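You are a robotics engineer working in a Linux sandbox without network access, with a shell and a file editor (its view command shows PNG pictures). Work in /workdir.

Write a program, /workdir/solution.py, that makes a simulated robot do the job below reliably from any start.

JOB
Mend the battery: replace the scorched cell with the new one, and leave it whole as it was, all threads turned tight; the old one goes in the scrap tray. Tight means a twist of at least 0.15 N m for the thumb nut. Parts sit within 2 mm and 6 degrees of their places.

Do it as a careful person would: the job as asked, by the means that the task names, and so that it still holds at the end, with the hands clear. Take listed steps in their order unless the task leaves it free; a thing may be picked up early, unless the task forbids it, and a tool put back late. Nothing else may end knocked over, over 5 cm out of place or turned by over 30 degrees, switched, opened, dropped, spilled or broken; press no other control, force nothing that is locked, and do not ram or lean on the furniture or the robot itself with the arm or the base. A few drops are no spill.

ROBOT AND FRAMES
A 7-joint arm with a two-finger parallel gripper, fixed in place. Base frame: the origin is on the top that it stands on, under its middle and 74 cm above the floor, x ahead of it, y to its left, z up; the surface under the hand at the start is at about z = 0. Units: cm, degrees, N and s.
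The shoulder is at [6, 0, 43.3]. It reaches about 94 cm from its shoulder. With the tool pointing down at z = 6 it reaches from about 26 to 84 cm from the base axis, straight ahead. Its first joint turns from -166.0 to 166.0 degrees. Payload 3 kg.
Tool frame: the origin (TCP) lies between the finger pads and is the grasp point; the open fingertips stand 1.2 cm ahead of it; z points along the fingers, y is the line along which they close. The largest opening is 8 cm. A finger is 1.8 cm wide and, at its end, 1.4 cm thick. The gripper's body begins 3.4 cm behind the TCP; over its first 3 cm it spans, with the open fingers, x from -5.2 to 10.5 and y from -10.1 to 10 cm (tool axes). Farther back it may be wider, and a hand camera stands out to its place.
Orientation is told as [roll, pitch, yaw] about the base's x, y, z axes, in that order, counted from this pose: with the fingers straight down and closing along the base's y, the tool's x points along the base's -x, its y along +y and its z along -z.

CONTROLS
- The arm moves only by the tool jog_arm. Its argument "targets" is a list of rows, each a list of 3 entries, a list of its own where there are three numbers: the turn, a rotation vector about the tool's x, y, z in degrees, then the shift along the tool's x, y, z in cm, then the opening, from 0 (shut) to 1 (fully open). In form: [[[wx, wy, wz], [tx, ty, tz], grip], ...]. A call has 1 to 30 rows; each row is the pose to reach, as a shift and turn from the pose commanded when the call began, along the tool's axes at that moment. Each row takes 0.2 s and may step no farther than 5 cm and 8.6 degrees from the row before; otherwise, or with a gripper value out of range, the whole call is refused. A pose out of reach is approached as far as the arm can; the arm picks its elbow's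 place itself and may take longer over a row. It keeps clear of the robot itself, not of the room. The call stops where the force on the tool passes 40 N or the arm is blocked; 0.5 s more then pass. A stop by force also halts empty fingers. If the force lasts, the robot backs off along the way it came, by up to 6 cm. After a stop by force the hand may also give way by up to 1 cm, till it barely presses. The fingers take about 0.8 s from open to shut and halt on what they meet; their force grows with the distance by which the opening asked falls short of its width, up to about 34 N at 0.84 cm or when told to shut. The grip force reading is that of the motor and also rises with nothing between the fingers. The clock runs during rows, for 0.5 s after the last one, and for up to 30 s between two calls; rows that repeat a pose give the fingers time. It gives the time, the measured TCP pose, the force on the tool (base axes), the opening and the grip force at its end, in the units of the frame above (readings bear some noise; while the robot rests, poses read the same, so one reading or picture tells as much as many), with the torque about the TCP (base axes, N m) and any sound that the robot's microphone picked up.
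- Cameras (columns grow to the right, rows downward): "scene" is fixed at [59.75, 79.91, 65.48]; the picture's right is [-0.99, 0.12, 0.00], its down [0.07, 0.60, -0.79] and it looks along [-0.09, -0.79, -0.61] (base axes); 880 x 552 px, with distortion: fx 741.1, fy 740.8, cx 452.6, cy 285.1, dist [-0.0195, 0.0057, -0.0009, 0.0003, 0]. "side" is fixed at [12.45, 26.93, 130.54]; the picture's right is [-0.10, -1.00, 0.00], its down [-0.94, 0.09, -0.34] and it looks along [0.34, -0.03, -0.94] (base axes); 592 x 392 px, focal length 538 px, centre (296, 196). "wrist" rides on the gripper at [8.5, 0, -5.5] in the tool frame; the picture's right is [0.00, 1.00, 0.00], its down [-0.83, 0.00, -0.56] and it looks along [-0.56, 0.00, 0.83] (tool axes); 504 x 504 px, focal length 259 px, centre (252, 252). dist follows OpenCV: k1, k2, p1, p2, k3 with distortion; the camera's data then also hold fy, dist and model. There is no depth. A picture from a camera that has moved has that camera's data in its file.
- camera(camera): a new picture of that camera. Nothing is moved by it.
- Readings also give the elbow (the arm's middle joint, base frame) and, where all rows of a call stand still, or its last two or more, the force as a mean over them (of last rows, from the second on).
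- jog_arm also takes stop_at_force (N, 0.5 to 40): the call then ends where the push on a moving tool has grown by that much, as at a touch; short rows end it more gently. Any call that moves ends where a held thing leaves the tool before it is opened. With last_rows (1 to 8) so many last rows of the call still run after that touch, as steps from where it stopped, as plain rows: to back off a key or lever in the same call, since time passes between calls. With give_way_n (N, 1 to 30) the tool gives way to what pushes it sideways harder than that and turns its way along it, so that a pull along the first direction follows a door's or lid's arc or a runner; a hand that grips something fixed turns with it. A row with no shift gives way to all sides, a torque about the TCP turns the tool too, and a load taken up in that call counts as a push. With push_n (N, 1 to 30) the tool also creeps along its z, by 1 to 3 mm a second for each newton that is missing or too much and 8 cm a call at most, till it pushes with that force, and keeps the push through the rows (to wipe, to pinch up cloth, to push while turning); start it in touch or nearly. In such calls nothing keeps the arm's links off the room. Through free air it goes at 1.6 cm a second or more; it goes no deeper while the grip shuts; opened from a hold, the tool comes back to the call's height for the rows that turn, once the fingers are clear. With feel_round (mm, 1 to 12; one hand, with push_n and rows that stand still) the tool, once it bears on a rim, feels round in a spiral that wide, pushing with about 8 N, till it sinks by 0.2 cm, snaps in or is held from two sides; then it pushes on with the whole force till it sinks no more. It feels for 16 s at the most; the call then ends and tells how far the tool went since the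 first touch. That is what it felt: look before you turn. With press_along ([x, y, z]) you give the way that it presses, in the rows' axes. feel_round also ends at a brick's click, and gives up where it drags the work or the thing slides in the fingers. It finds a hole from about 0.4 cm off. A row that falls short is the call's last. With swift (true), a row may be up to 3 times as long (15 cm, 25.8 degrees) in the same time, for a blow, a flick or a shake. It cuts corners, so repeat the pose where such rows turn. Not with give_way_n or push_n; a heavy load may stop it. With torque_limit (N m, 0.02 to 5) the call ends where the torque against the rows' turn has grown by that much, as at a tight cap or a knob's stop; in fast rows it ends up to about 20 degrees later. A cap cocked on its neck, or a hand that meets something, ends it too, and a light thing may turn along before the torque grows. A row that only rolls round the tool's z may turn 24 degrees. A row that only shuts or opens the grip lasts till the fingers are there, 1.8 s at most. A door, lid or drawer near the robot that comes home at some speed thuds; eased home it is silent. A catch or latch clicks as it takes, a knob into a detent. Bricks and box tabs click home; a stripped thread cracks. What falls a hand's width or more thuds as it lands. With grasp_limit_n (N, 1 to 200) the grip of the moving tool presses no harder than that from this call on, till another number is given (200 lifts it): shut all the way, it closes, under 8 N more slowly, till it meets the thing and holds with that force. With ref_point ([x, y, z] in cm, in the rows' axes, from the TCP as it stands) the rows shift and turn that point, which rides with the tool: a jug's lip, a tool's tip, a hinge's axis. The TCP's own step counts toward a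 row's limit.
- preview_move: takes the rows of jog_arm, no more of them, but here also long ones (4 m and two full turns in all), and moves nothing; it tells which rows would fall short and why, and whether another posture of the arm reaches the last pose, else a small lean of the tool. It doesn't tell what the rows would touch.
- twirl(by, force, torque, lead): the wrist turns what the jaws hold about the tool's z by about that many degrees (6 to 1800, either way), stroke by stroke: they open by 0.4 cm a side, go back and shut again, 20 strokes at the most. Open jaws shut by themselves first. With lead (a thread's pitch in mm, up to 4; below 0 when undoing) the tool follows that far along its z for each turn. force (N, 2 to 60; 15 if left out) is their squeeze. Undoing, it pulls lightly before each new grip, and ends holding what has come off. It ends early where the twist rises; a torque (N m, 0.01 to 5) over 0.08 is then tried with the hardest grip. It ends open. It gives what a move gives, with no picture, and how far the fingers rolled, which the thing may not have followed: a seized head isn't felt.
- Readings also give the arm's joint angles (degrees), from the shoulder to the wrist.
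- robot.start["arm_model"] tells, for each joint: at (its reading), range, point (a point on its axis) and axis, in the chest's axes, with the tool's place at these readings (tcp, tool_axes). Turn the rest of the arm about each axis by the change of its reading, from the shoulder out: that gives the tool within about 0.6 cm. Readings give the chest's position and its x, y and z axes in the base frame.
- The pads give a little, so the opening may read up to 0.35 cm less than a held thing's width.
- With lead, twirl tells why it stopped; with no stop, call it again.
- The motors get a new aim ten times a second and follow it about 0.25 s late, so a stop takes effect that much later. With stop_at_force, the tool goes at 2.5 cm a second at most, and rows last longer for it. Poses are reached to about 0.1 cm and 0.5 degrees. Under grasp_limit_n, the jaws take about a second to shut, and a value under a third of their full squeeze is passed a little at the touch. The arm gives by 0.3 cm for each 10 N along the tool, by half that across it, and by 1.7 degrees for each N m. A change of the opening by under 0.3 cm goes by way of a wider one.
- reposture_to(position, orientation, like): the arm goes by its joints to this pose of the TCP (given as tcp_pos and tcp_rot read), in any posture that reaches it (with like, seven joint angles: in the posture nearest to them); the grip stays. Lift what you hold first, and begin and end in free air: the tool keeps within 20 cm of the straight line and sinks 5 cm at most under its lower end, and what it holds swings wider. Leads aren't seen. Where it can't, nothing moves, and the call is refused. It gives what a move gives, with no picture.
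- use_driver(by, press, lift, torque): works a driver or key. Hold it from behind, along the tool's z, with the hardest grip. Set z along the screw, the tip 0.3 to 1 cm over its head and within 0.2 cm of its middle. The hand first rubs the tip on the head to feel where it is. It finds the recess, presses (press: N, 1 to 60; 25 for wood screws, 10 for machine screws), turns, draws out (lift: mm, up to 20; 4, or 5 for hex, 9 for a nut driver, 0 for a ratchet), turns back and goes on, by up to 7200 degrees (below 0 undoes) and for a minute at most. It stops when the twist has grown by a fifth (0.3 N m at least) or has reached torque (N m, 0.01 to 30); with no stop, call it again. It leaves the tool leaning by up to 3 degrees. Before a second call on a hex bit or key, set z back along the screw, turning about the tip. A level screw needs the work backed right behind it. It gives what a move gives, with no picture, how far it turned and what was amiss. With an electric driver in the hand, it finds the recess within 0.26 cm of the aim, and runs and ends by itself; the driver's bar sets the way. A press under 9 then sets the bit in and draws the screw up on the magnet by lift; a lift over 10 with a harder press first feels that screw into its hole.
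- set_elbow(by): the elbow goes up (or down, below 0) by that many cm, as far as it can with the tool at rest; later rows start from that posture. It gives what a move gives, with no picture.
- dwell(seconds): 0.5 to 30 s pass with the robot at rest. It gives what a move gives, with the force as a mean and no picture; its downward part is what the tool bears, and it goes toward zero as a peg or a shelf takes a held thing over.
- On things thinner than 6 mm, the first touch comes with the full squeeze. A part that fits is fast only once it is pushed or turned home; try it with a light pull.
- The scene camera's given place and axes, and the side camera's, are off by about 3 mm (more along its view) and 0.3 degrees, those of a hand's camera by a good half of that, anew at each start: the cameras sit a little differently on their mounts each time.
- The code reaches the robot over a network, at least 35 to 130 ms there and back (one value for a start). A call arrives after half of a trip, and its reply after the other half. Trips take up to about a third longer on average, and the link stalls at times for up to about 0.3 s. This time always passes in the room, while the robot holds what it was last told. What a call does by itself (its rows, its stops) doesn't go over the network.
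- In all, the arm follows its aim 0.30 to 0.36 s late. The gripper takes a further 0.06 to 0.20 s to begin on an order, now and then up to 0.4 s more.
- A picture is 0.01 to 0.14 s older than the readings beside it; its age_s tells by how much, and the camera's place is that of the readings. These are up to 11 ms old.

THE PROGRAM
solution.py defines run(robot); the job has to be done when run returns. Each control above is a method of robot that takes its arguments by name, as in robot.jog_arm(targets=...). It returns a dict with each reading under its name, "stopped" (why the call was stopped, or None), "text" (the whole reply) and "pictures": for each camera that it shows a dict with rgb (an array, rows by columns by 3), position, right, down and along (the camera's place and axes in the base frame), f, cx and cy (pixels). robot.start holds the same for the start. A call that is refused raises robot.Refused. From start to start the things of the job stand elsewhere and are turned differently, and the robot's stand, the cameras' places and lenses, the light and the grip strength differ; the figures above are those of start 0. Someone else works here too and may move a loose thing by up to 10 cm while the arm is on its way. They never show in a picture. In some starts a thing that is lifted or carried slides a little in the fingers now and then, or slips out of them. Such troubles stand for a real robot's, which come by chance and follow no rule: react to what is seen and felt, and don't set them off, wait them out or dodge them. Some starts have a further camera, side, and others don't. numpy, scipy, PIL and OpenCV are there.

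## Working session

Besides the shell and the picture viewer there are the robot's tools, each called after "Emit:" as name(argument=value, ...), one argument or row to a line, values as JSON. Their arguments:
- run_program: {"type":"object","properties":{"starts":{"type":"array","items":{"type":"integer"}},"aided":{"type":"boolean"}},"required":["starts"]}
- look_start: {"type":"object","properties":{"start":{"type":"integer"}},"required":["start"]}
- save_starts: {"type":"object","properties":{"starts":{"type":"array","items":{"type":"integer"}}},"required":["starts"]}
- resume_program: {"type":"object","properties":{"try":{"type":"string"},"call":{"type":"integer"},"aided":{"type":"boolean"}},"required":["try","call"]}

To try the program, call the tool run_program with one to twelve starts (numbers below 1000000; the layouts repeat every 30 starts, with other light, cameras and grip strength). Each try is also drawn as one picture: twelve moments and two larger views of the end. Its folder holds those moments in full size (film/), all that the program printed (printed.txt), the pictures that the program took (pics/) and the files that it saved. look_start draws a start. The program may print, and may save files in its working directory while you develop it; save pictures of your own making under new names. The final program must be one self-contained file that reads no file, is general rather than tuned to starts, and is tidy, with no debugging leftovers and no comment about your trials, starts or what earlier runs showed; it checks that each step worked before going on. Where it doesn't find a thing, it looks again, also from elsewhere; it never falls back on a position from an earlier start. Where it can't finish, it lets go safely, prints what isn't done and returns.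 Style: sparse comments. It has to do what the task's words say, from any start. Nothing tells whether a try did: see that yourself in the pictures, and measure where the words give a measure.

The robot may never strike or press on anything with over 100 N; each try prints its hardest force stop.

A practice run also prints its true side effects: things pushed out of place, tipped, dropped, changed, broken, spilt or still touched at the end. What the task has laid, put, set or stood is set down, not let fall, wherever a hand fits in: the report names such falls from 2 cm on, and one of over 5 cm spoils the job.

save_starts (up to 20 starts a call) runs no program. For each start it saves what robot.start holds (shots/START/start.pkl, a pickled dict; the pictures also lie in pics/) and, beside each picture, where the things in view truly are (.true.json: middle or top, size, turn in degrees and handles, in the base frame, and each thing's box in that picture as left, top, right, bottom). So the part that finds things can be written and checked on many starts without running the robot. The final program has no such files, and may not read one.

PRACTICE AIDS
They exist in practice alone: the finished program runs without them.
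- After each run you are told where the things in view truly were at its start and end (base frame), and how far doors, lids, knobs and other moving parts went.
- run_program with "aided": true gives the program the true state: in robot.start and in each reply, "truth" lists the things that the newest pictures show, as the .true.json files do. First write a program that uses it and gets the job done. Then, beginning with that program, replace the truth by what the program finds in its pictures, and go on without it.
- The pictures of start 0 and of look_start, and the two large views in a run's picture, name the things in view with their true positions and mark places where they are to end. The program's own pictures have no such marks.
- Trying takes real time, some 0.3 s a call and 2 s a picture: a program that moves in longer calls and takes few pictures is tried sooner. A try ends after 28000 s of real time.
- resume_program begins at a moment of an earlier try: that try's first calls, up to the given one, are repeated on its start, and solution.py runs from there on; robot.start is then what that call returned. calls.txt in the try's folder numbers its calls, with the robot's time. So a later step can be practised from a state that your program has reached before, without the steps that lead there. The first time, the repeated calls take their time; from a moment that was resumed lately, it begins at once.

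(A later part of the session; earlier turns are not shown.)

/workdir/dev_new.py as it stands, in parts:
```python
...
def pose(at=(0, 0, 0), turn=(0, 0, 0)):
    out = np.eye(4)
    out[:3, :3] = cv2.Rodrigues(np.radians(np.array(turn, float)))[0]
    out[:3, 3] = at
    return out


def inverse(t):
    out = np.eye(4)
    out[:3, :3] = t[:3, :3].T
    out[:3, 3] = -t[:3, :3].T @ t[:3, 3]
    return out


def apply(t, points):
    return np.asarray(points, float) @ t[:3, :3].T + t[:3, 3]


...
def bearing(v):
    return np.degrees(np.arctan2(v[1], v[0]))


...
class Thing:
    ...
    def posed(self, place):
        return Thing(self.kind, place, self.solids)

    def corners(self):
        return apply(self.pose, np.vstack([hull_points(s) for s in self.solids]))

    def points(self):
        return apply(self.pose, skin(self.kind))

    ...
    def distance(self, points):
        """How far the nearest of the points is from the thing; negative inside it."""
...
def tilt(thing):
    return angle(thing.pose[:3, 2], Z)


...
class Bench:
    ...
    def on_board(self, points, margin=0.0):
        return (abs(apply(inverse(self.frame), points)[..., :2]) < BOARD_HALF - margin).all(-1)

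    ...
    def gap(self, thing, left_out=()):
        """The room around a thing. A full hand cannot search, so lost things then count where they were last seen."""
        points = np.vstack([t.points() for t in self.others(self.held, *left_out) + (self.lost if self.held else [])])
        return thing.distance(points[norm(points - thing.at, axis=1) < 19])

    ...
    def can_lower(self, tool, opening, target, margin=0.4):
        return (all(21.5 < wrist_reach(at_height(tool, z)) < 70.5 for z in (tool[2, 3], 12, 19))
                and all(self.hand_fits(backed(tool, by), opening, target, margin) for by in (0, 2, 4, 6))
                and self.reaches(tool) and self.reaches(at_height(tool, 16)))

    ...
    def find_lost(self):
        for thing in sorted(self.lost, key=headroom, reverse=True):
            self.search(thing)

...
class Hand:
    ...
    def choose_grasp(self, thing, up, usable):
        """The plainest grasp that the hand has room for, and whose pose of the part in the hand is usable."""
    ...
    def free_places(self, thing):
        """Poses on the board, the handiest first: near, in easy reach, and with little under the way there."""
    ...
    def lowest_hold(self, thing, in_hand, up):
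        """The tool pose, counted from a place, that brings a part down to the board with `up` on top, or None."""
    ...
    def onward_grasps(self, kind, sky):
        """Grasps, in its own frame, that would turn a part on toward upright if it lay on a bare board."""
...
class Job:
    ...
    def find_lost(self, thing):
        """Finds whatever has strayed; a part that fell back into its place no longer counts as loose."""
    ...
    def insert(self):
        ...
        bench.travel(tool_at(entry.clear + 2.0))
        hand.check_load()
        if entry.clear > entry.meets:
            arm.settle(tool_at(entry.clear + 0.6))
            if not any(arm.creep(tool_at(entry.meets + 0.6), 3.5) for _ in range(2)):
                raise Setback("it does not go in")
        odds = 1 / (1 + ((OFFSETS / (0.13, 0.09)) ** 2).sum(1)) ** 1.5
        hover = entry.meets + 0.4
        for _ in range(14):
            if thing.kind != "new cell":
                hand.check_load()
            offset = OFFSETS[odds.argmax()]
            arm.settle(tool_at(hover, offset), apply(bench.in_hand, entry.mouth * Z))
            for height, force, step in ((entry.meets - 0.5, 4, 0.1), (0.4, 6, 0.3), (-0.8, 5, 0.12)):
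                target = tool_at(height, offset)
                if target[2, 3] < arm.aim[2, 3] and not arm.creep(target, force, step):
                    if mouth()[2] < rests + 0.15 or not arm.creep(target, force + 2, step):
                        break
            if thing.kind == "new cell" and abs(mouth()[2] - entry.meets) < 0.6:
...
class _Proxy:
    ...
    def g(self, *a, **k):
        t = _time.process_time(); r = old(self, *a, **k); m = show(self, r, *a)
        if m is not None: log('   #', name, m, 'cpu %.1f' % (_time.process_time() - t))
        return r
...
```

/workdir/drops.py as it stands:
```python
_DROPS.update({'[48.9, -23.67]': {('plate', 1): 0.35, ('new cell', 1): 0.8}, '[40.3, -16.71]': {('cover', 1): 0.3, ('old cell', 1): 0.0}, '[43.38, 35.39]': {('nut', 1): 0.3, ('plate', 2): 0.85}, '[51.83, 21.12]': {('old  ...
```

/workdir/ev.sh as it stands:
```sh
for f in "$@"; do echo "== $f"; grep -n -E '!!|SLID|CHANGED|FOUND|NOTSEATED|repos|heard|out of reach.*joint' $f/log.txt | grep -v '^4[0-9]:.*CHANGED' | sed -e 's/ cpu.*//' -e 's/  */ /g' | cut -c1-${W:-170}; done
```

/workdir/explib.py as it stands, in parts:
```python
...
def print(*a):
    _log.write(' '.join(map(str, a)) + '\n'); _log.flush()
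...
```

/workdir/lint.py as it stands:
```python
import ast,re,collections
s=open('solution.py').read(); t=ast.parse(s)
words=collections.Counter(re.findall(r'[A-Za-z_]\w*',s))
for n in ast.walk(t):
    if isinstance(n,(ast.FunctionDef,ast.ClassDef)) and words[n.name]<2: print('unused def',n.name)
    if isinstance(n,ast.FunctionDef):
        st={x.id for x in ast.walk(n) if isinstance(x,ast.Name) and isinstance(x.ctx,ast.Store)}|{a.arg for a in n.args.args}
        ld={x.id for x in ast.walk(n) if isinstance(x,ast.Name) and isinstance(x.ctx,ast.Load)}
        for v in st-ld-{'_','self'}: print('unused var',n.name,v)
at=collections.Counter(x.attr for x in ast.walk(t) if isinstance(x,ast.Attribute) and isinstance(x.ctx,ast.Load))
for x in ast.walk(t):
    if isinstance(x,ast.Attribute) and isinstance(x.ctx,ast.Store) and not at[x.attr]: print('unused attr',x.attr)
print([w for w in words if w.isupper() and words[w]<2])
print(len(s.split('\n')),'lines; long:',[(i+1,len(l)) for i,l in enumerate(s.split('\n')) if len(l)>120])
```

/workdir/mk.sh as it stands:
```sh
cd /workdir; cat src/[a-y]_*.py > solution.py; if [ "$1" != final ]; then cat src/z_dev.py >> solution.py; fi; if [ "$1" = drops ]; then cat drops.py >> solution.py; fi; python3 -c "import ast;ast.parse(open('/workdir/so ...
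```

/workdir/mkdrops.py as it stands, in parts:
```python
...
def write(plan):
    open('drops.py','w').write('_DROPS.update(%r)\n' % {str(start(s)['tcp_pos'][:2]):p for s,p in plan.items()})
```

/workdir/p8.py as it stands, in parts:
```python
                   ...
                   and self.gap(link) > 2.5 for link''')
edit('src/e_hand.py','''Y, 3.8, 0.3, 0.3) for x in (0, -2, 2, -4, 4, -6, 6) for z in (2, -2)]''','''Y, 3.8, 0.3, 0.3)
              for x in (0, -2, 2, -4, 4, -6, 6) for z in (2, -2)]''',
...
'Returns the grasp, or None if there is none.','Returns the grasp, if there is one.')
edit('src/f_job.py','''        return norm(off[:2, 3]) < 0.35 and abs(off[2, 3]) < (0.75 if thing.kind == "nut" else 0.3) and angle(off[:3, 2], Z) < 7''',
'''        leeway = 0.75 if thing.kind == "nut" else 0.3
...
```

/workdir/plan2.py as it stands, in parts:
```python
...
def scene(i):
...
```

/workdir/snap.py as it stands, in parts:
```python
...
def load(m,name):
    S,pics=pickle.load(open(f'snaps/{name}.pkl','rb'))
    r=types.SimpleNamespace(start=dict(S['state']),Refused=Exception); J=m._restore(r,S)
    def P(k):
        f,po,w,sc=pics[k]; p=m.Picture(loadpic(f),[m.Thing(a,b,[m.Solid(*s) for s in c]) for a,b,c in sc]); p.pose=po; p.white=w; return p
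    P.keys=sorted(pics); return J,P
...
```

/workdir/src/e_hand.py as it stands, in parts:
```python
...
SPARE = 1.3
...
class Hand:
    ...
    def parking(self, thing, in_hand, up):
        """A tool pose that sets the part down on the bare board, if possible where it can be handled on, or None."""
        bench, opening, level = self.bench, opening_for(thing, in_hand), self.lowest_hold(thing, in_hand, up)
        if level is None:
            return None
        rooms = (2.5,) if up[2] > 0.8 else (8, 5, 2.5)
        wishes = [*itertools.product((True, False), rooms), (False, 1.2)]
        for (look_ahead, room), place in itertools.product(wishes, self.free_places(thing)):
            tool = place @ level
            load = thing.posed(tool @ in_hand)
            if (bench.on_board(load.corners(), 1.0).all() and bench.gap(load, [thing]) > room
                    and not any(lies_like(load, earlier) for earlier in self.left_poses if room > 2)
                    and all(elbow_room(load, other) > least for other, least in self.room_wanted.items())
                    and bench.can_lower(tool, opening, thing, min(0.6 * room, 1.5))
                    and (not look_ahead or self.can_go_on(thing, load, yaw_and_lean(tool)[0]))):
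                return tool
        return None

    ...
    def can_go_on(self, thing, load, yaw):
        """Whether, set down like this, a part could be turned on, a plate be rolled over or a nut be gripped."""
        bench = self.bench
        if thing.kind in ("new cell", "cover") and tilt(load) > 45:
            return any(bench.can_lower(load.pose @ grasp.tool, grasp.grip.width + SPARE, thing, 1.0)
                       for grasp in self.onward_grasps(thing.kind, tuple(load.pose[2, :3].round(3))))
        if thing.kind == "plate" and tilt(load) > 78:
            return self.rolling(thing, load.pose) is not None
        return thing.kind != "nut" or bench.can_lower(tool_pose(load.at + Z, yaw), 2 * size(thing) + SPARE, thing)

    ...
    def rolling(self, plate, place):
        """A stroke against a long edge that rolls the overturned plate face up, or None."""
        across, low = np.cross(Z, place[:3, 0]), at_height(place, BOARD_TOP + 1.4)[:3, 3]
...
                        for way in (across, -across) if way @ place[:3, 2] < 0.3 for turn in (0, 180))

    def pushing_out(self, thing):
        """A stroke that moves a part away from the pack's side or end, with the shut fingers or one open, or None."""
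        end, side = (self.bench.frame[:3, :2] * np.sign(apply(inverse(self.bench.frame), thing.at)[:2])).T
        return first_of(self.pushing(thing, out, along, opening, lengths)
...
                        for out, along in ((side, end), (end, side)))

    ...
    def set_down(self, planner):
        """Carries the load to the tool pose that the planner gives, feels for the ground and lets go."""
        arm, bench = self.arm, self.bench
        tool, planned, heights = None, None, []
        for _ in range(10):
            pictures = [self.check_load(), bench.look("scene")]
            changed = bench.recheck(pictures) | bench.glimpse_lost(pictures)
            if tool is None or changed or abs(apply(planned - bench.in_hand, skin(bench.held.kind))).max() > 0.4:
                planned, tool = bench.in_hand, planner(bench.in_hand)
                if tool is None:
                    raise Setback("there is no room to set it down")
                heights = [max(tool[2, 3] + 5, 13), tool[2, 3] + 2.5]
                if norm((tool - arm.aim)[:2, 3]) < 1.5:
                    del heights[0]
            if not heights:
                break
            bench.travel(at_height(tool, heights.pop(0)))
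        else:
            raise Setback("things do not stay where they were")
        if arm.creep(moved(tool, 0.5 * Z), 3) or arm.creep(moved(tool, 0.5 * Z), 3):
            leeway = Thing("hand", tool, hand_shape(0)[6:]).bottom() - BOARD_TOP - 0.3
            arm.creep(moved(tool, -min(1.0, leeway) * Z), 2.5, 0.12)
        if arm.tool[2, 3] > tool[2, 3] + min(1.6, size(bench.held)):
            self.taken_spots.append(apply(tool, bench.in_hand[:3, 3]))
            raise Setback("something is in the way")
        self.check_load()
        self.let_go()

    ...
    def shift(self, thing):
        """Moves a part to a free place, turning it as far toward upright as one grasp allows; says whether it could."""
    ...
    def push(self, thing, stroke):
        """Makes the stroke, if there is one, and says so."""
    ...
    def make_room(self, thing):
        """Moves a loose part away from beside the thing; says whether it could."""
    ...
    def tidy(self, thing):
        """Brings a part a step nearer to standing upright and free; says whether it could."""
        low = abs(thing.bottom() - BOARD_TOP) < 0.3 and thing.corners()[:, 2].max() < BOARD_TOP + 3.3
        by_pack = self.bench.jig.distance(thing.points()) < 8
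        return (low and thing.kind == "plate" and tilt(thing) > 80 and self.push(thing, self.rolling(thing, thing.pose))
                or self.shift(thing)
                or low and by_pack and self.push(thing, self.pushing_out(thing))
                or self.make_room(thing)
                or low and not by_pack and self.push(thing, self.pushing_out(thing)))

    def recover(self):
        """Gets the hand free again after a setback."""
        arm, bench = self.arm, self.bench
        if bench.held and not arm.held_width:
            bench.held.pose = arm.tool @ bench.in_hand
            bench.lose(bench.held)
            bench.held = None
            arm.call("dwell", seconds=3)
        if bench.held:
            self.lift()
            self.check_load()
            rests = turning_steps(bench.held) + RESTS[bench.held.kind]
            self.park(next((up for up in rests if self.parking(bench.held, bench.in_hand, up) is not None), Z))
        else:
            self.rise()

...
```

View /workdir/runs/050_start90220/film.png

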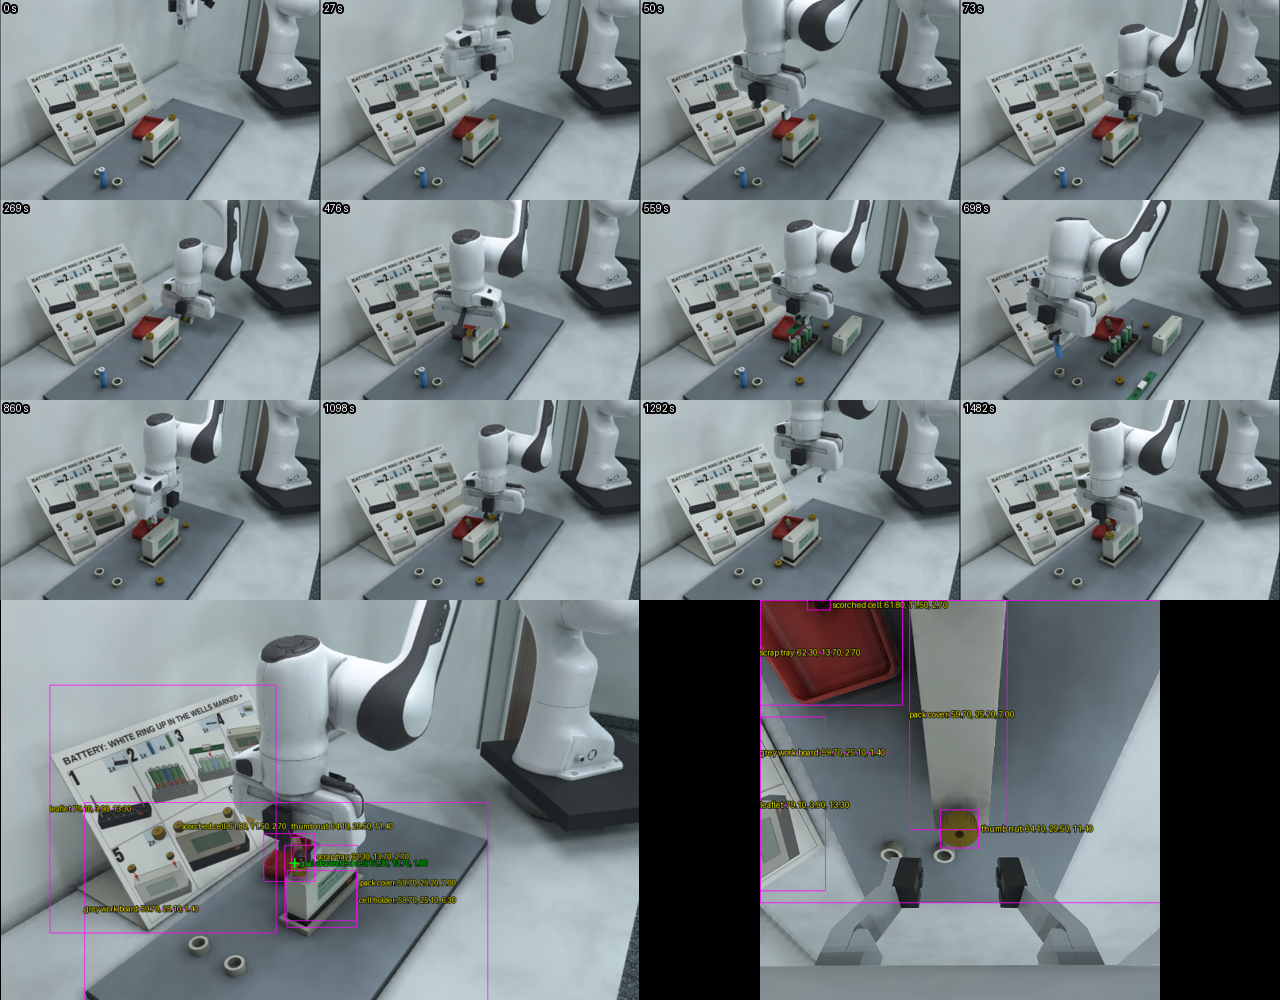

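```bash
cd /workdir && bash ev.sh runs/050_start90220 | cut -c1-110; export OMP_NUM_THREADS=1; for k in plate "new cell" cover; do MODE=fall timeout 185 python3 plan2.py dev_new.py "$k" 40 2 2>&1 | tail -8| cut -c1-170; wc -l < "/tmp/plan_dev_new.py_${k// /}.txt"; done
```

```text
== runs/050_start90220
31: # search FOUND nut [65.93 32.87 2.11] yaw -25.0 up [-0. -0. 1.]
57: # check_seat NOTSEATED nut [65.93 32.87 2.11] yaw -25.0 up [-0. -0. 1.]
83: # search FOUND nut [67.98 30.79 2.11] yaw 10.0 up [ 0. -0. 1.]
108: # check_seat NOTSEATED nut [67.98 30.79 2.11] yaw 10.0 up [ 0. -0. 1.]
136: # search FOUND nut [71.23 27.84 2.11] yaw 26.3 up [0. 0. 1.]
dev_new.py plate {'ok': 36, 'LOOP': 2, 'STUCK': 2} steps [ 4 15 12  2  2  1] slowest 99
   7 p58179 [ 5.1 12.4] up [ 0.6 -0.7 -0.3] ok ['cover:0', 'nut:0', 'push0:9.0', '0'] 4s
   14 p65079 [18.2  6.3] up [ 0.8  0.5 -0.3] STUCK ['push0:5.0', 'push7.9:5.0'] 8s
   20 p71215 [-11.6   5.3] up [-0.9 -0.  -0.3] STUCK ['push0:9.0', 'cover:0', 'push0:9.0', 'push7.9:5.0', 'push7.9:2.8', 'push7.9:4.0'] 26s
   25 p52053 [ 4.5 -6.2] up [-0.4  0.8 -0.3] ok ['push0:5.0', 'nut:0', 'push0:5.0', '0'] 10s
   28 p56137 [2.8 9.9] up [ 0.1 -0.9 -0.3] LOOP ['push0:5.0', 'push0:5.0', 'push0:5.0', 'push0:5.0', 'push0:5.0', 'push0:5.0', 'push0:5.0', 'push0:5.0', 'push0:5.0', 'pus
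   30 p58179 [16.5  8.3] up [ 0. -0. -1.] LOOP ['180', '180', '180', '180', '180', '180', '180', '180', '180', '180'] 99s
   39 p67126 [6.5 8.6] up [ 0.4 -0.8 -0.3] ok ['push0:5.0', 'push0:5.0', 'cover:0', 'push0:9.0', '0'] 4s
40
37
dev_new.py cover {'ok': 40, 'LOOP': 0, 'STUCK': 0} steps [ 4 27  9] slowest 8
40
```

```bash
cd /workdir && grep -v " ok " /tmp/plan_dev_new.py_newcell.txt | cut -c1-160; awk '{t=$NF+0; if (t>20) print}' /tmp/plan_dev_new.py_newcell.txt | cut -c1-160; cut -d' ' -f1 /tmp/plan_dev_new.py_newcell.txt | sort -n | tr '\n' ' '; python3 - <<'EOF'
p='src/e_hand.py'; s=open(p).read()
old=s[s.index("        by_pack = "):s.index("    def recover(self")]
s=s.replace(old,'''        by_pack = self.bench.jig.distance(thing.points()) < 8
        in_vain = sum(t.kind == thing.kind and abs(tilt(t) - tilt(thing)) < 20 for t in self.left_poses[-2:])
        return (low and thing.kind == "plate" and tilt(thing) > 80 and self.push(thing, self.rolling(thing, thing.pose))
                or in_vain == 2 and self.make_room(thing)
                or self.shift(thing)
                or low and by_pack and self.push(thing, self.pushing_out(thing))
                or self.make_room(thing)
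                or low and not by_pack and self.push(thing, self.pushing_out(thing)))

''')
open(p,'w').write(s)
EOF
bash mk.sh && cp solution.py dev_new.py && cp final_048.py solution.py
export OMP_NUM_THREADS=1; MODE=fall CASES=30,28,20,14,7,25,39 timeout 300 python3 plan2.py dev_new.py plate 40 2 2>&1 | head -1| cut -c1-110; cat /tmp/plan_dev_new.py_plate.txt | cut -c1-200
```

```text
4 p55116 [8.9 4.1] up [-0.9 -0.3  0. ] ok ['90', '90', '0'] 36s
7 p58179 [15.4  2.2] up [0.8 0.6 0. ] ok ['90', '90', '0'] 32s
26 p54095 [21.9 -0.1] up [-0.9  0.5  0. ] ok ['90', '90', '90', '90', '90', '90', '0'] 99s
0 1 2 3 4 5 6 7 8 9 10 11 12 13 14 15 16 17 18 19 20 21 22 23 24 25 26 27 28 29 30 31 32 33 34 35 37 dev_new.py plate {'ok': 5, 'LOOP': 0, 'STUCK': 2} steps [0 0 0 0 2 2 1] slowest 31
28 p56137 [2.8 9.9] up [ 0.1 -0.9 -0.3] ok ['push0:5.0', 'push0:5.0', 'cover:0', 'push0:9.0', 'push0:9.0', '0'] 5s
30 p58179 [16.5  8.3] up [ 0. -0. -1.] ok ['180', '180', 'cover:0', '180', 'push4.5:7.5'] 25s
14 p65079 [18.2  6.3] up [ 0.8  0.5 -0.3] STUCK ['push0:5.0', 'push7.9:5.0'] 10s
20 p71215 [-11.6   5.3] up [-0.9 -0.  -0.3] STUCK ['push0:9.0', 'cover:0', 'push0:9.0', 'push7.9:5.0', 'push7.9:2.8', 'push7.9:4.0'] 31s
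7 p58179 [ 5.1 12.4] up [ 0.6 -0.7 -0.3] ok ['cover:0', 'nut:0', 'push0:9.0', '0'] 4s
39 p67126 [6.5 8.6] up [ 0.4 -0.8 -0.3] ok ['push0:5.0', 'push0:5.0', 'cover:0', 'push0:9.0', '0'] 4s
25 p52053 [ 4.5 -6.2] up [-0.4  0.8 -0.3] ok ['push0:5.0', 'nut:0', 'push0:5.0', '0'] 12s
```

```bash
cd /workdir && export OMP_NUM_THREADS=1; MODE=fall CASES=36,38,39,26 timeout 240 python3 plan2.py dev_new.py "new cell" 40 2 2>&1 | head -1| cut -c1-110; cat /tmp/plan_dev_new.py_newcell.txt | cut -c1-200; pkill -f "python3 plan2.py dev"
```

```text
dev_new.py new cell {'ok': 3, 'LOOP': 1, 'STUCK': 0} steps [0 0 2 0 0 0 0 1] slowest 94
38 p66103 [  2.7 -10.8] up [1. 0. 0.] ok ['90', '0'] 6s
39 p67126 [12.1 -1.6] up [-0.3  0.9  0. ] ok ['90', '0'] 9s
36 p64057 [13.1  3. ] up [-0.6  0.8  0. ] ok ['90', '90', '90', '90', 'nut:0', '90', '0'] 73s
26 p54095 [21.9 -0.1] up [-0.9  0.5  0. ] LOOP ['90', '90', 'nut:0', '90', '90', 'cover:0', '90', '90', 'plate:0', '0'] 94s
```

```bash
cd /workdir && cat > t23.py <<'EOF'
import sys,os
os.environ['MODE']='fall'; sys.argv=['p','dev_new.py','new cell','1','2']
from plan2 import *
from collections import Counter
for i in (26,36,4):
    m,J,t,name=scene(i); b,h=J.bench,J.hand
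    print(i,name,b.frame[:2,3].round(),[(o.kind,*map(round,m.apply(m.inverse(b.frame),o.at)[:2])) for o in b.things if o.kind in('tray','nut','plate','cover')])
    up=t.pose[2,:3]; g=h.choose_grasp(t,up,lambda ih:h.lowest_hold(t,ih,up) is not None); ih=m.inverse(g.tool)@t.pose; level=h.lowest_hold(t,ih,up); print('  grip',g.grip.at,ih[:3,2].round(1))
    C=Counter()
    for place in h.free_places(t):
        tool=place@level; load=t.posed(tool@ih)
        if not(b.on_board(load.corners(),1).all() and b.gap(load,[t])>1.2): continue
        G=h.onward_grasps(t.kind,tuple(load.pose[2,:3].round(3)))
        on=next((mg for mg in (1.0,0.5,0.3) if any(b.can_lower(load.pose@x.tool,3.12,t,mg) for x in G)),0)
        if on: C[(round(m.bearing(load.pose[:3,2])-b.yaw)%360,on,'room' if b.gap(load,[t])>2.5 else 'tight',next((mg for mg in (1.5,0.72) if b.can_lower(tool,3.12,t,mg)),0))]+=1
    print('  ',sorted(C.items()))
EOF
OMP_NUM_THREADS=1 timeout 300 python3 t23.py | cut -c1-700
```

```text
26 p54095 [56. 22.] [('cover', 12, 10), ('nut', -12, -6), ('nut', 12, -6), ('tray', -22, -5), ('plate', -8, 13)]
  grip (0, 0, 2.6) [-1.  0.  0.]
   [((90, 0.5, 'tight', 0), 2), ((90, 1.0, 'tight', 0), 1), ((180, 1.0, 'room', 0), 1), ((180, 1.0, 'tight', 0), 1), ((270, 0.5, 'tight', 0), 3), ((270, 0.5, 'tight', 0.72), 2)]
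36 p64057 [60. 25.] [('cover', 12, 13), ('nut', -12, 6), ('nut', 10, -9), ('tray', -22, -5), ('plate', -6, 14)]
  grip (0, 0, 1.3) [-1. -0.  0.]
   [((0, 0.5, 'room', 1.5), 4), ((0, 0.5, 'tight', 1.5), 2), ((0, 1.0, 'tight', 1.5), 1), ((180, 0.3, 'tight', 0), 1), ((180, 1.0, 'room', 0), 1), ((180, 1.0, 'tight', 0), 2), ((270, 0.3, 'room', 1.5), 6), ((270, 0.5, 'room', 0), 4), ((270, 1.0, 'tight', 0.72), 1)]
4 p55116 [60. 25.] [('cover', -12, 14), ('nut', -12, 8), ('nut', 12, -6), ('tray', -14, -4), ('plate', 14, 13)]
  grip (0, 0, 0) [0. 1. 0.]
   [((0, 0.5, 'tight', 0), 4), ((0, 1.0, 'room', 0), 3), ((90, 0.3, 'room', 0), 1), ((90, 0.5, 'room', 0), 2), ((90, 0.5, 'tight', 0), 2), ((90, 1.0, 'room', 0), 10), ((90, 1.0, 'tight', 0), 7), ((180, 0.3, 'tight', 0.72), 2), ((180, 0.5, 'room', 0), 1), ((180, 1.0, 'room', 0), 15), ((270, 0.3, 'room', 0), 2), ((270, 0.5, 'room', 0), 1), ((270, 0.5, 'tight', 0), 3), ((270, 1.0, 'room', 0), 15), ((270, 1.0, 'tight', 0), 2)]
```

```bash
cd /workdir && python3 - <<'EOF'
p='src/e_hand.py'; s=open(p).read()
old=s[s.index("        rooms = (2.5,) if up[2]"):s.index("            tool = place @ level")]
s=s.replace(old,'''        rooms = (2.5, 1.2) if up[2] > 0.8 else (8, 5, 2.5, 1.2)
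        for look_ahead, room, place in itertools.product((True, False), rooms, self.free_places(thing)):
''')
s=s.replace("for earlier in self.left_poses if room > 2)","for earlier in self.left_poses if look_ahead or room > 2)")
s=s.replace("grasp.grip.width + SPARE, thing, 1.0)\n","grasp.grip.width + SPARE, thing, 0.5)\n")
open(p,'w').write(s)
p='src/f_job.py'; s=open(p).read()
s=s.replace("""        for _ in range(10):
            self.find_lost(thing)
            if thing not in bench.loose:""","""        for _ in range(14):
            self.find_lost(thing)
            if thing not in bench.loose:""")
open(p,'w').write(s)
EOF
bash mk.sh && cp solution.py dev_new.py && cp final_048.py solution.py
export OMP_NUM_THREADS=1; MODE=fall timeout 300 python3 plan2.py dev_new.py "new cell" 40 2 2>&1 | tail -5| cut -c1-170;  MODE=fall timeout 130 python3 plan2.py dev_new.py "cover" 40 3 2>&1 | tail -5| cut -c1-170; MODE=fall timeout 130 python3 plan2.py dev_new.py plate 24 3 2>&1 | tail -5| cut -c1-170
```

```text
dev_new.py new cell {'ok': 40, 'LOOP': 0, 'STUCK': 0} steps [24  3 12  1] slowest 31
dev_new.py cover {'ok': 40, 'LOOP': 0, 'STUCK': 0} steps [ 4 21 12  3] slowest 9
dev_new.py plate {'ok': 24, 'LOOP': 0, 'STUCK': 0} steps [8 5 9 0 0 0 0 2] slowest 11
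   7 p58179 [15.7  7.6] up [ 0.6  0.7 -0.3] ok ['push0:5.0', 'push0:2.4', 'nut:0', 'push0:5.0', 'push0:5.0', 'nut:0', '0'] 7s
   11 p62010 [ 7.6 10.2] up [-0.3 -0.9 -0.3] ok ['push0:9.0', 'push0:5.0', 'nut:0', 'push0:5.0', 'push0:5.0', 'push7.9:5.0', '0'] 10s
```

```bash
cd /workdir && cp -r src src_v10 && bash mk.sh final && python3 lint.py; cp solution.py final_051.py; diff final_048.py final_051.py | grep '^>' | cut -c3-
```

```text
['INTER_LINEAR', 'BORDER_REPLICATE', 'MORPH_OPEN', 'CC_STAT_AREA', 'TCP']
1977 lines; long: []
            # What rolls off the board's back edge lies out of reach, at the leaflet's foot.
            cost += 4 * max(0, -y * bench.front - 8) * (thing.kind in ROUND)
        rooms = (2.5, 1.2) if up[2] > 0.8 else (8, 5, 2.5, 1.2)
        for look_ahead, room, place in itertools.product((True, False), rooms, self.free_places(thing)):
                    and not any(lies_like(load, earlier) for earlier in self.left_poses if look_ahead or room > 2)
            return any(bench.can_lower(load.pose @ grasp.tool, grasp.grip.width + SPARE, thing, 0.5)
    def stroke(self, thing, place, tool, opening, way, lengths, rise):
        while (apart := Thing("hand", tool, hand_shape(opening)[:6]).distance(lying.points())) < 0.4:
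            tool = moved(tool, -max(0.1, 0.4 - apart) * way)
        for far in lengths if bench.hand_fits(tool, opening, thing, 0.2) else ():
            path = [moved(tool, by * way + up * rise * Z)
                    for by, up in ((0, 0), (min(2.5, far / 2), 0.65), (0.65 * far, 0.85), (far, 1))]
            pushed = [thing.posed(moved(place, share * far * way)) for share in (0.25, 0.5, 0.75, 1)]
            room = min(0.5, bench.gap(lying, [thing]) - 0.1)
            if (all(bench.on_board(t.corners()).all() and bench.gap(t, [thing]) > room for t in pushed)
                    and all(bench.can_lower(t, opening, thing, 0.2) for t in path[::-1])):
                return Stroke(opening, path)
        return first_of(self.stroke(plate, place, tool_pose(low, bearing(way) + turn), 4.5, way, (7.5,), 1.7)
        """A stroke that moves a part away from the pack's side or end, with the shut fingers or one open, or None."""
        end, side = (self.bench.frame[:3, :2] * np.sign(apply(inverse(self.bench.frame), thing.at)[:2])).T
        return first_of(self.pushing(thing, out, along, opening, lengths)
                        for lengths in ((9, 5), (4.4, 4, 3.6, 3.2, 2.8, 2.4)) for opening in (0, 7.9)
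                        for out, along in ((side, end), (end, side)))

    def pushing(self, thing, out, along, opening, lengths):
        """A stroke that goes out from a face of the pack, or along it. An overhanging finger would wedge the part."""
        top = thing.corners()[:, 2].max()
        ways = [np.cos(aside) * out + np.sin(aside) * along for aside in np.radians((0, 30, -30, 60, 88, -88))]
        if abs(length[2]) < 0.1 and thing.kind != "nut":
        tools = [tool_pose(thing.at, bearing(out) + turn, lean * np.cross(Z, out)) @ pose((0, finger, -1.2))
                 for turn, lean in ((180, 0), (0, 0), (180, 20), (0, 25), (0, 38), (180, 10), (0, 12))
                 for finger in ((opening / 2 + 0.7, -opening / 2 - 0.7) if opening else (0,))]
        starts = [(resting(Thing("hand", tool, hand_shape(opening)[:6]), z), min(top - z - 0.2, 1))
        return first_of(self.stroke(thing, thing.pose, tool, opening, way, lengths, rise)
                        for way in ways for tool, rise in starts if tool[:3, 2] @ way > -0.05)
        by_pack = self.bench.jig.distance(thing.points()) < 8
        in_vain = sum(t.kind == thing.kind and abs(tilt(t) - tilt(thing)) < 20 for t in self.left_poses[-2:])
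                or in_vain == 2 and self.make_room(thing)
                or low and by_pack and self.push(thing, self.pushing_out(thing))
                or self.make_room(thing)
                or low and not by_pack and self.push(thing, self.pushing_out(thing)))
        for _ in range(14):
```

Emit:
run_program(
  starts=[92012,93035,94056,95078,96101,97124,98143,99166,100189,101212,102235,103258],
)

```text
start 92012: the program ran to its end; ended at 1445 s after 521 calls; force stops 0; side effects: none; picture: runs/051_start92012/film.png
truly, at the start (base frame, cm): new cell middle [71.6, 32.6, 4.7], turned -15.0 degrees; pack cover middle [59.7, 18.0, 7.0], turned -135.0 degrees; thumb nut middle [64.1, 22.4, 11.0], turned -135.0 degrees; thumb nut middle [55.4, 13.7, 11.0], turned -135.0 degrees; pack scrap top [48.1, -0.7, 1.8], turned -135.0 degrees; scrap tray middle [48.1, -0.7, 2.7], turned -135.0 degrees; leaflet middle [78.6, -3.4, 13.3], turned -134.0 degrees
truly, at the end (base frame, cm): pack cover middle [59.7, 18.0, 7.0], turned -135.0 degrees; thumb nut middle [64.1, 22.4, 11.0], turned 107.0 degrees; thumb nut middle [55.3, 13.7, 11.0], turned 69.0 degrees; scorched cell middle [48.3, -0.2, 2.7], turned -13.0 degrees; pack scrap top [48.1, -0.7, 1.8], turned -135.0 degrees; cell holder middle [59.7, 18.0, 6.3], turned -135.0 degrees; grey work board middle [59.7, 18.0, 1.4], turned -135.0 degrees; scrap tray middle [48.1, -0.7, 2.7], turned -135.0 degrees; leaflet middle [78.6, -3.4, 13.3], turned -134.0 degrees
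The battery is mended.

start 93035: the program ran to its end; ended at 1677 s after 568 calls; force stops 0; side effects: none; picture: runs/051_start93035/film.png
truly, at the start (base frame, cm): new cell middle [74.8, 39.8, 4.7], turned -11.0 degrees; pack cover middle [56.2, 21.6, 7.0], turned -135.0 degrees; thumb nut middle [60.6, 26.0, 11.0], turned -135.0 degrees; thumb nut middle [51.8, 17.2, 11.0], turned -135.0 degrees; pack scrap top [44.5, 2.8, 1.8], turned -135.0 degrees; cell holder middle [56.2, 21.6, 6.3], turned -135.0 degrees; grey work board middle [56.2, 21.6, 1.4], turned -135.0 degrees; scrap tray middle [44.5, 2.8, 2.7], turned -135.0 degrees; leaflet middle [76.0, 1.8, 13.3], turned -135.0 degrees
truly, at the end (base frame, cm): battery cell middle [59.2, 24.5, 5.1], turned -136.0 degrees; battery cell middle [57.7, 23.1, 5.1], turned -136.0 degrees; new cell middle [56.1, 21.6, 5.1], turned -12.0 degrees; battery cell middle [54.6, 20.1, 5.1], turned -136.0 degrees; contact plate middle [56.1, 21.5, 9.0], turned -135.0 degrees; pack cover middle [56.2, 21.6, 7.0], turned -135.0 degrees; thumb nut middle [60.6, 25.9, 11.0], turned 85.0 degrees; thumb nut middle [51.7, 17.2, 11.0], turned 4.0 degrees; scorched cell middle [45.1, 3.3, 2.7], turned -13.0 degrees; pack scrap top [44.5, 2.8, 1.8], turned -135.0 degrees; cell holder middle [56.2, 21.5, 6.3], turned -135.0 degrees; grey work board middle [56.2, 21.6, 1.4], turned -135.0 degrees; leaflet middle [76.0, 1.8, 13.3], turned -135.0 degrees; scrap tray middle [44.5, 2.8, 2.7], turned -135.0 degrees
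The battery is mended.

start 94056: the program ran to its end; ended at 1349 s after 488 calls; force stops 0; side effects: none; picture: runs/051_start94056/film.png
truly, at the start (base frame, cm): new cell middle [61.1, 34.4, 4.7], turned -6.0 degrees; pack cover middle [59.8, 25.1, 7.0], turned -135.0 degrees; thumb nut middle [64.1, 29.5, 11.0], turned -135.0 degrees; thumb nut middle [55.4, 20.7, 11.0], turned -135.0 degrees; pack scrap top [52.5, 12.7, 1.8], turned 138.0 degrees; scrap tray middle [52.5, 12.7, 2.7], turned 138.0 degrees; leaflet middle [79.5, 5.3, 13.3], turned -135.0 degrees; cell holder middle [59.8, 25.1, 6.3], turned -135.0 degrees; grey work board middle [59.8, 25.1, 1.4], turned -135.0 degrees
truly, at the end (base frame, cm): battery cell middle [62.8, 28.1, 5.1], turned -135.0 degrees; battery cell middle [61.3, 26.6, 5.1], turned -135.0 degrees; new cell middle [59.7, 25.1, 5.1], turned -36.0 degrees; battery cell middle [58.2, 23.6, 5.1], turned -135.0 degrees; battery cell middle [56.6, 22.1, 5.1], turned -135.0 degrees; contact plate middle [59.7, 25.1, 9.0], turned -135.0 degrees; pack cover middle [59.7, 25.2, 7.0], turned -135.0 degrees; thumb nut middle [64.1, 29.5, 11.0], turned 86.0 degrees; thumb nut middle [55.3, 20.7, 11.0], turned -73.0 degrees; scorched cell middle [51.6, 12.1, 2.7], turned -103.0 degrees; pack scrap top [52.5, 12.7, 1.8], turned 138.0 degrees; cell holder middle [59.7, 25.1, 6.3], turned -135.0 degrees; grey work board middle [59.7, 25.1, 1.4], turned -135.0 degrees; scrap tray middle [52.5, 12.7, 2.7], turned 138.0 degrees; leaflet middle [79.5, 5.3, 13.3], turned -135.0 degrees
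The battery is mended.

start 95078: the program ran to its end; ended at 1395 s after 501 calls; force stops 0; side effects: none; picture: runs/051_start95078/film.png
truly, at the start (base frame, cm): new cell middle [53.2, 7.5, 4.7], turned -109.0 degrees; pack cover middle [59.7, 18.0, 7.0], turned -135.0 degrees; thumb nut middle [64.1, 22.4, 11.0], turned -135.0 degrees; thumb nut middle [55.4, 13.7, 11.0], turned -135.0 degrees; pack scrap top [48.1, -0.7, 1.8], turned -135.0 degrees; scrap tray middle [48.1, -0.7, 2.7], turned -135.0 degrees; cell holder middle [59.7, 18.0, 6.3], turned -135.0 degrees; grey work board middle [59.7, 18.0, 1.4], turned -135.0 degrees
truly, at the end (base frame, cm): battery cell middle [62.8, 21.0, 5.1], turned -136.0 degrees; battery cell middle [61.3, 19.5, 5.1], turned -136.0 degrees; new cell middle [59.8, 18.0, 5.1], turned -109.0 degrees; battery cell middle [58.2, 16.5, 5.1], turned -136.0 degrees; battery cell middle [56.7, 15.0, 5.1], turned -135.0 degrees; contact plate middle [59.7, 17.9, 9.0], turned -136.0 degrees; pack cover middle [59.7, 18.1, 7.0], turned -135.0 degrees; thumb nut middle [64.1, 22.4, 11.0], turned 94.0 degrees; thumb nut middle [55.3, 13.7, 11.0], turned 17.0 degrees; scorched cell middle [47.8, -0.5, 2.7], turned 164.0 degrees; pack scrap top [48.1, -0.7, 1.8], turned -135.0 degrees; cell holder middle [59.7, 18.0, 6.3], turned -135.0 degrees; grey work board middle [59.7, 18.0, 1.4], turned -135.0 degrees; leaflet middle [79.5, -1.7, 13.3], turned -135.0 degrees; scrap tray middle [48.1, -0.7, 2.7], turned -135.0 degrees
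The battery is mended.

start 96101: the program ran to its end; ended at 1359 s after 485 calls; force stops 0; side effects: none; picture: runs/051_start96101/film.png
truly, at the start (base frame, cm): new cell middle [67.2, 40.2, 4.7], turned 0.0 degrees; pack cover middle [56.2, 28.6, 7.0], turned -135.0 degrees; thumb nut middle [60.6, 33.0, 11.0], turned -135.0 degrees; thumb nut middle [51.8, 24.3, 11.0], turned -135.0 degrees; pack scrap top [44.5, 9.9, 1.8], turned -135.0 degrees
truly, at the end (base frame, cm): battery cell middle [59.2, 31.6, 5.1], turned -135.0 degrees; battery cell middle [57.7, 30.1, 5.1], turned -135.0 degrees; new cell middle [56.2, 28.6, 5.1], turned 14.0 degrees; battery cell middle [54.6, 27.1, 5.1], turned -136.0 degrees; battery cell middle [53.1, 25.6, 5.1], turned -136.0 degrees; contact plate middle [56.2, 28.7, 9.0], turned -135.0 degrees; pack cover middle [56.2, 28.7, 7.0], turned -135.0 degrees; thumb nut middle [60.6, 33.0, 11.0], turned 14.0 degrees; thumb nut middle [51.8, 24.3, 11.0], turned -4.0 degrees; scorched cell middle [43.5, 9.3, 2.7], turned -74.0 degrees; pack scrap top [44.5, 9.9, 1.8], turned -135.0 degrees; cell holder middle [56.2, 28.6, 6.3], turned -135.0 degrees; grey work board middle [56.2, 28.6, 1.4], turned -135.0 degrees; leaflet middle [74.9, 7.8, 13.3], turned -136.0 degrees; scrap tray middle [44.5, 9.9, 2.7], turned -135.0 degrees
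The battery is mended.

start 97124: the program ran to its end; ended at 1425 s after 528 calls; force stops 0; side effects: none; picture: runs/051_start97124/film.png
truly, at the start (base frame, cm): new cell middle [52.8, 42.6, 4.7], turned 150.0 degrees; pack cover middle [52.7, 32.2, 7.0], turned -135.0 degrees; thumb nut middle [57.1, 36.6, 11.0], turned -135.0 degrees; thumb nut middle [48.3, 27.8, 11.0], turned -135.0 degrees; pack scrap top [41.0, 13.4, 1.8], turned -135.0 degrees
truly, at the end (base frame, cm): battery cell middle [55.7, 35.2, 5.1], turned -136.0 degrees; battery cell middle [54.2, 33.7, 5.1], turned -136.0 degrees; new cell middle [52.6, 32.1, 5.1], turned 119.0 degrees; battery cell middle [51.1, 30.7, 5.1], turned -136.0 degrees; battery cell middle [49.6, 29.2, 5.1], turned -136.0 degrees; contact plate middle [52.7, 32.2, 9.0], turned -136.0 degrees; pack cover middle [52.7, 32.1, 7.0], turned -135.0 degrees; thumb nut middle [57.1, 36.5, 11.0], turned -94.0 degrees; thumb nut middle [48.2, 27.8, 11.0], turned -5.0 degrees; scorched cell middle [40.3, 12.2, 2.7], turned -77.0 degrees; pack scrap top [41.0, 13.4, 1.8], turned -135.0 degrees; cell holder middle [52.6, 32.2, 6.3], turned -135.0 degrees; grey work board middle [52.7, 32.2, 1.4], turned -135.0 degrees; leaflet middle [72.3, 11.7, 13.3], turned -135.0 degrees; scrap tray middle [41.0, 13.4, 2.7], turned -135.0 degrees
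The battery is mended.

start 98143: the program ran to its end; ended at 1432 s after 511 calls; force stops 0; side effects: none; picture: runs/051_start98143/film.png
truly, at the start (base frame, cm): new cell middle [51.0, 10.0, 4.7], turned 60.0 degrees; pack cover middle [49.1, 21.6, 7.0], turned -135.0 degrees; thumb nut middle [53.5, 26.0, 11.0], turned -135.0 degrees; thumb nut middle [44.8, 17.2, 11.0], turned -135.0 degrees; pack scrap top [37.5, 2.8, 1.8], turned -135.0 degrees; leaflet middle [71.1, 3.1, 13.3], turned -136.0 degrees; scrap tray middle [37.5, 2.8, 2.7], turned -135.0 degrees; cell holder middle [49.1, 21.6, 6.3], turned -135.0 degrees; grey work board middle [49.1, 21.6, 1.4], turned -135.0 degrees
truly, at the end (base frame, cm): battery cell middle [52.2, 24.6, 5.1], turned -135.0 degrees; battery cell middle [50.6, 23.1, 5.1], turned -135.0 degrees; new cell middle [49.1, 21.5, 5.1], turned 34.0 degrees; battery cell middle [47.6, 20.0, 5.1], turned -135.0 degrees; battery cell middle [46.0, 18.5, 5.1], turned -135.0 degrees; contact plate middle [49.0, 21.5, 9.0], turned -135.0 degrees; pack cover middle [49.1, 21.6, 7.0], turned -135.0 degrees; thumb nut middle [53.5, 25.9, 11.0], turned -99.0 degrees; thumb nut middle [44.7, 17.2, 11.0], turned -85.0 degrees; scorched cell middle [37.3, 3.4, 2.7], turned -15.0 degrees; pack scrap top [37.5, 2.8, 1.8], turned -135.0 degrees; cell holder middle [49.1, 21.5, 6.3], turned -135.0 degrees; grey work board middle [49.1, 21.6, 1.4], turned -135.0 degrees; scrap tray middle [37.5, 2.8, 2.7], turned -135.0 degrees; leaflet middle [71.1, 3.1, 13.3], turned -136.0 degrees
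The battery is mended.

start 99166: the program ran to its end; ended at 1459 s after 578 calls; force stops 0; side effects: none; picture: runs/051_start99166/film.png
truly, at the start (base frame, cm): new cell middle [71.8, 44.1, 4.7], turned -8.0 degrees; pack cover middle [59.7, 25.1, 7.0], turned -135.0 degrees; thumb nut middle [64.1, 29.5, 11.0], turned -135.0 degrees; thumb nut middle [55.4, 20.7, 11.0], turned -135.0 degrees; pack scrap top [48.1, 6.4, 1.8], turned -135.0 degrees; cell holder middle [59.7, 25.1, 6.3], turned -135.0 degrees; grey work board middle [59.7, 25.1, 1.4], turned -135.0 degrees; scrap tray middle [48.1, 6.4, 2.7], turned -135.0 degrees
truly, at the end (base frame, cm): battery cell middle [62.8, 28.1, 5.1], turned -136.0 degrees; battery cell middle [61.2, 26.6, 5.1], turned -136.0 degrees; new cell middle [59.7, 25.0, 5.1], turned -8.0 degrees; battery cell middle [58.2, 23.6, 5.1], turned -135.0 degrees; battery cell middle [56.6, 22.1, 5.1], turned -135.0 degrees; contact plate middle [59.7, 25.1, 9.0], turned -136.0 degrees; pack cover middle [59.8, 25.1, 7.0], turned -136.0 degrees; thumb nut middle [64.1, 29.4, 11.0], turned 91.0 degrees; thumb nut middle [55.3, 20.7, 11.0], turned -1.0 degrees; scorched cell middle [48.5, 5.9, 2.7], turned 46.0 degrees; pack scrap top [48.1, 6.4, 1.8], turned -135.0 degrees; cell holder middle [59.7, 25.1, 6.3], turned -135.0 degrees; grey work board middle [59.7, 25.1, 1.4], turned -135.0 degrees; scrap tray middle [48.1, 6.4, 2.7], turned -135.0 degrees; leaflet middle [80.4, 5.1, 13.3], turned -135.0 degrees
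The battery is mended.

start 100189: the program ran to its end; ended at 1381 s after 506 calls; force stops 0; side effects: none; picture: runs/051_start100189/film.png
truly, at the start (base frame, cm): new cell middle [43.6, 20.2, 4.7], turned 176.0 degrees; pack cover middle [52.7, 18.0, 7.0], turned -135.0 degrees; thumb nut middle [57.1, 22.4, 11.0], turned -135.0 degrees; thumb nut middle [48.3, 13.7, 11.0], turned -135.0 degrees; pack scrap top [41.0, -0.7, 1.8], turned -135.0 degrees; cell holder middle [52.7, 18.0, 6.3], turned -135.0 degrees; grey work board middle [52.7, 18.0, 1.4], turned -135.0 degrees; scrap tray middle [41.0, -0.7, 2.7], turned -135.0 degrees
truly, at the end (base frame, cm): battery cell middle [55.8, 21.0, 5.1], turned -136.0 degrees; battery cell middle [54.2, 19.5, 5.1], turned -136.0 degrees; new cell middle [52.7, 18.0, 5.1], turned 144.0 degrees; battery cell middle [51.1, 16.5, 5.1], turned -136.0 degrees; battery cell middle [49.6, 15.0, 5.1], turned -136.0 degrees; contact plate middle [52.7, 18.0, 9.0], turned -135.0 degrees; pack cover middle [52.8, 18.0, 7.0], turned -136.0 degrees; thumb nut middle [57.1, 22.4, 11.0], turned -87.0 degrees; thumb nut middle [48.2, 13.7, 11.0], turned -89.0 degrees; scorched cell middle [41.0, -0.3, 2.7], turned 166.0 degrees; pack scrap top [41.0, -0.7, 1.8], turned -135.0 degrees; cell holder middle [52.6, 18.0, 6.3], turned -135.0 degrees; grey work board middle [52.7, 18.0, 1.4], turned -135.0 degrees; leaflet middle [72.8, -1.0, 13.3], turned -135.0 degrees; scrap tray middle [41.0, -0.7, 2.7], turned -135.0 degrees
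The battery is mended.

start 101212: the program ran to its end; ended at 1392 s after 514 calls; force stops 0; side effects: none; picture: runs/051_start101212/film.png
truly, at the start (base frame, cm): new cell middle [46.5, 32.4, 4.7], turned 83.0 degrees; pack cover middle [59.7, 32.2, 7.0], turned -135.0 degrees; thumb nut middle [64.1, 36.6, 11.0], turned -135.0 degrees; thumb nut middle [55.4, 27.8, 11.0], turned -135.0 degrees; pack scrap top [69.1, 27.4, 1.8], turned -126.0 degrees; leaflet middle [79.5, 12.4, 13.3], turned -135.0 degrees
truly, at the end (base frame, cm): pack cover middle [59.7, 32.3, 7.0], turned -135.0 degrees; thumb nut middle [64.1, 36.6, 11.0], turned 0.0 degrees; thumb nut middle [55.3, 27.8, 11.0], turned -81.0 degrees; scorched cell middle [69.8, 27.8, 2.7], turned 113.0 degrees; pack scrap top [69.1, 27.4, 1.8], turned -126.0 degrees; cell holder middle [59.7, 32.2, 6.3], turned -135.0 degrees; grey work board middle [59.7, 32.2, 1.4], turned -135.0 degrees; scrap tray middle [69.1, 27.4, 2.7], turned -126.0 degrees; leaflet middle [79.5, 12.4, 13.3], turned -135.0 degrees
The battery is mended.

start 102235: the program ran to its end; ended at 1383 s after 497 calls; force stops 0; side effects: none; picture: runs/051_start102235/film.png
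truly, at the start (base frame, cm): new cell middle [66.3, 9.5, 4.7], turned 146.0 degrees; pack cover middle [56.2, 14.5, 7.0], turned -135.0 degrees; thumb nut middle [60.6, 18.9, 11.0], turned -135.0 degrees; thumb nut middle [51.8, 10.1, 11.0], turned -135.0 degrees; pack scrap top [44.5, -4.2, 1.8], turned -135.0 degrees; cell holder middle [56.2, 14.5, 6.3], turned -135.0 degrees; grey work board middle [56.2, 14.5, 1.4], turned -135.0 degrees; scrap tray middle [44.5, -4.2, 2.7], turned -135.0 degrees; leaflet middle [76.4, -6.0, 13.3], turned -135.0 degrees
truly, at the end (base frame, cm): battery cell middle [59.2, 17.5, 5.1], turned -135.0 degrees; battery cell middle [57.7, 16.0, 5.1], turned -135.0 degrees; new cell middle [56.2, 14.5, 5.1], turned 131.0 degrees; battery cell middle [54.6, 13.0, 5.1], turned -135.0 degrees; battery cell middle [53.1, 11.5, 5.1], turned -135.0 degrees; contact plate middle [56.2, 14.5, 9.0], turned -135.0 degrees; pack cover middle [56.3, 14.5, 7.0], turned -135.0 degrees; thumb nut middle [60.6, 18.8, 11.0], turned -107.0 degrees; thumb nut middle [51.8, 10.1, 11.0], turned 3.0 degrees; scorched cell middle [44.3, -4.0, 2.7], turned 165.0 degrees; pack scrap top [44.5, -4.2, 1.8], turned -135.0 degrees; cell holder middle [56.2, 14.5, 6.3], turned -135.0 degrees; grey work board middle [56.2, 14.5, 1.4], turned -135.0 degrees; scrap tray middle [44.5, -4.2, 2.7], turned -135.0 degrees; leaflet middle [76.4, -6.0, 13.3], turned -135.0 degrees
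The battery is mended.

start 103258: the program ran to its end; ended at 1470 s after 567 calls; force stops 0; side effects: none; picture: runs/051_start103258/film.png
truly, at the start (base frame, cm): new cell middle [63.1, 14.6, 4.7], turned 23.0 degrees; pack cover middle [56.2, 14.5, 7.0], turned -135.0 degrees; thumb nut middle [60.6, 18.9, 11.0], turned -135.0 degrees; thumb nut middle [51.8, 10.1, 11.0], turned -135.0 degrees; pack scrap top [44.5, -4.2, 1.8], turned -135.0 degrees
truly, at the end (base frame, cm): battery cell middle [59.3, 17.5, 5.1], turned -135.0 degrees; battery cell middle [57.7, 16.0, 5.1], turned -135.0 degrees; new cell middle [56.2, 14.5, 5.1], turned 83.0 degrees; battery cell middle [54.7, 12.9, 5.1], turned -135.0 degrees; battery cell middle [53.2, 11.4, 5.1], turned -135.0 degrees; contact plate middle [56.2, 14.5, 9.0], turned -135.0 degrees; pack cover middle [56.2, 14.4, 7.0], turned -135.0 degrees; thumb nut middle [60.6, 18.8, 11.0], turned -77.0 degrees; thumb nut middle [51.8, 10.0, 11.0], turned 4.0 degrees; scorched cell middle [44.6, -4.3, 2.7], turned 167.0 degrees; pack scrap top [44.5, -4.2, 1.8], turned -135.0 degrees; cell holder middle [56.2, 14.4, 6.3], turned -135.0 degrees; grey work board middle [56.2, 14.5, 1.4], turned -135.0 degrees; leaflet middle [76.0, -5.3, 13.3], turned -135.0 degrees; scrap tray middle [44.5, -4.2, 2.7], turned -135.0 degrees
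The battery is mended.
```

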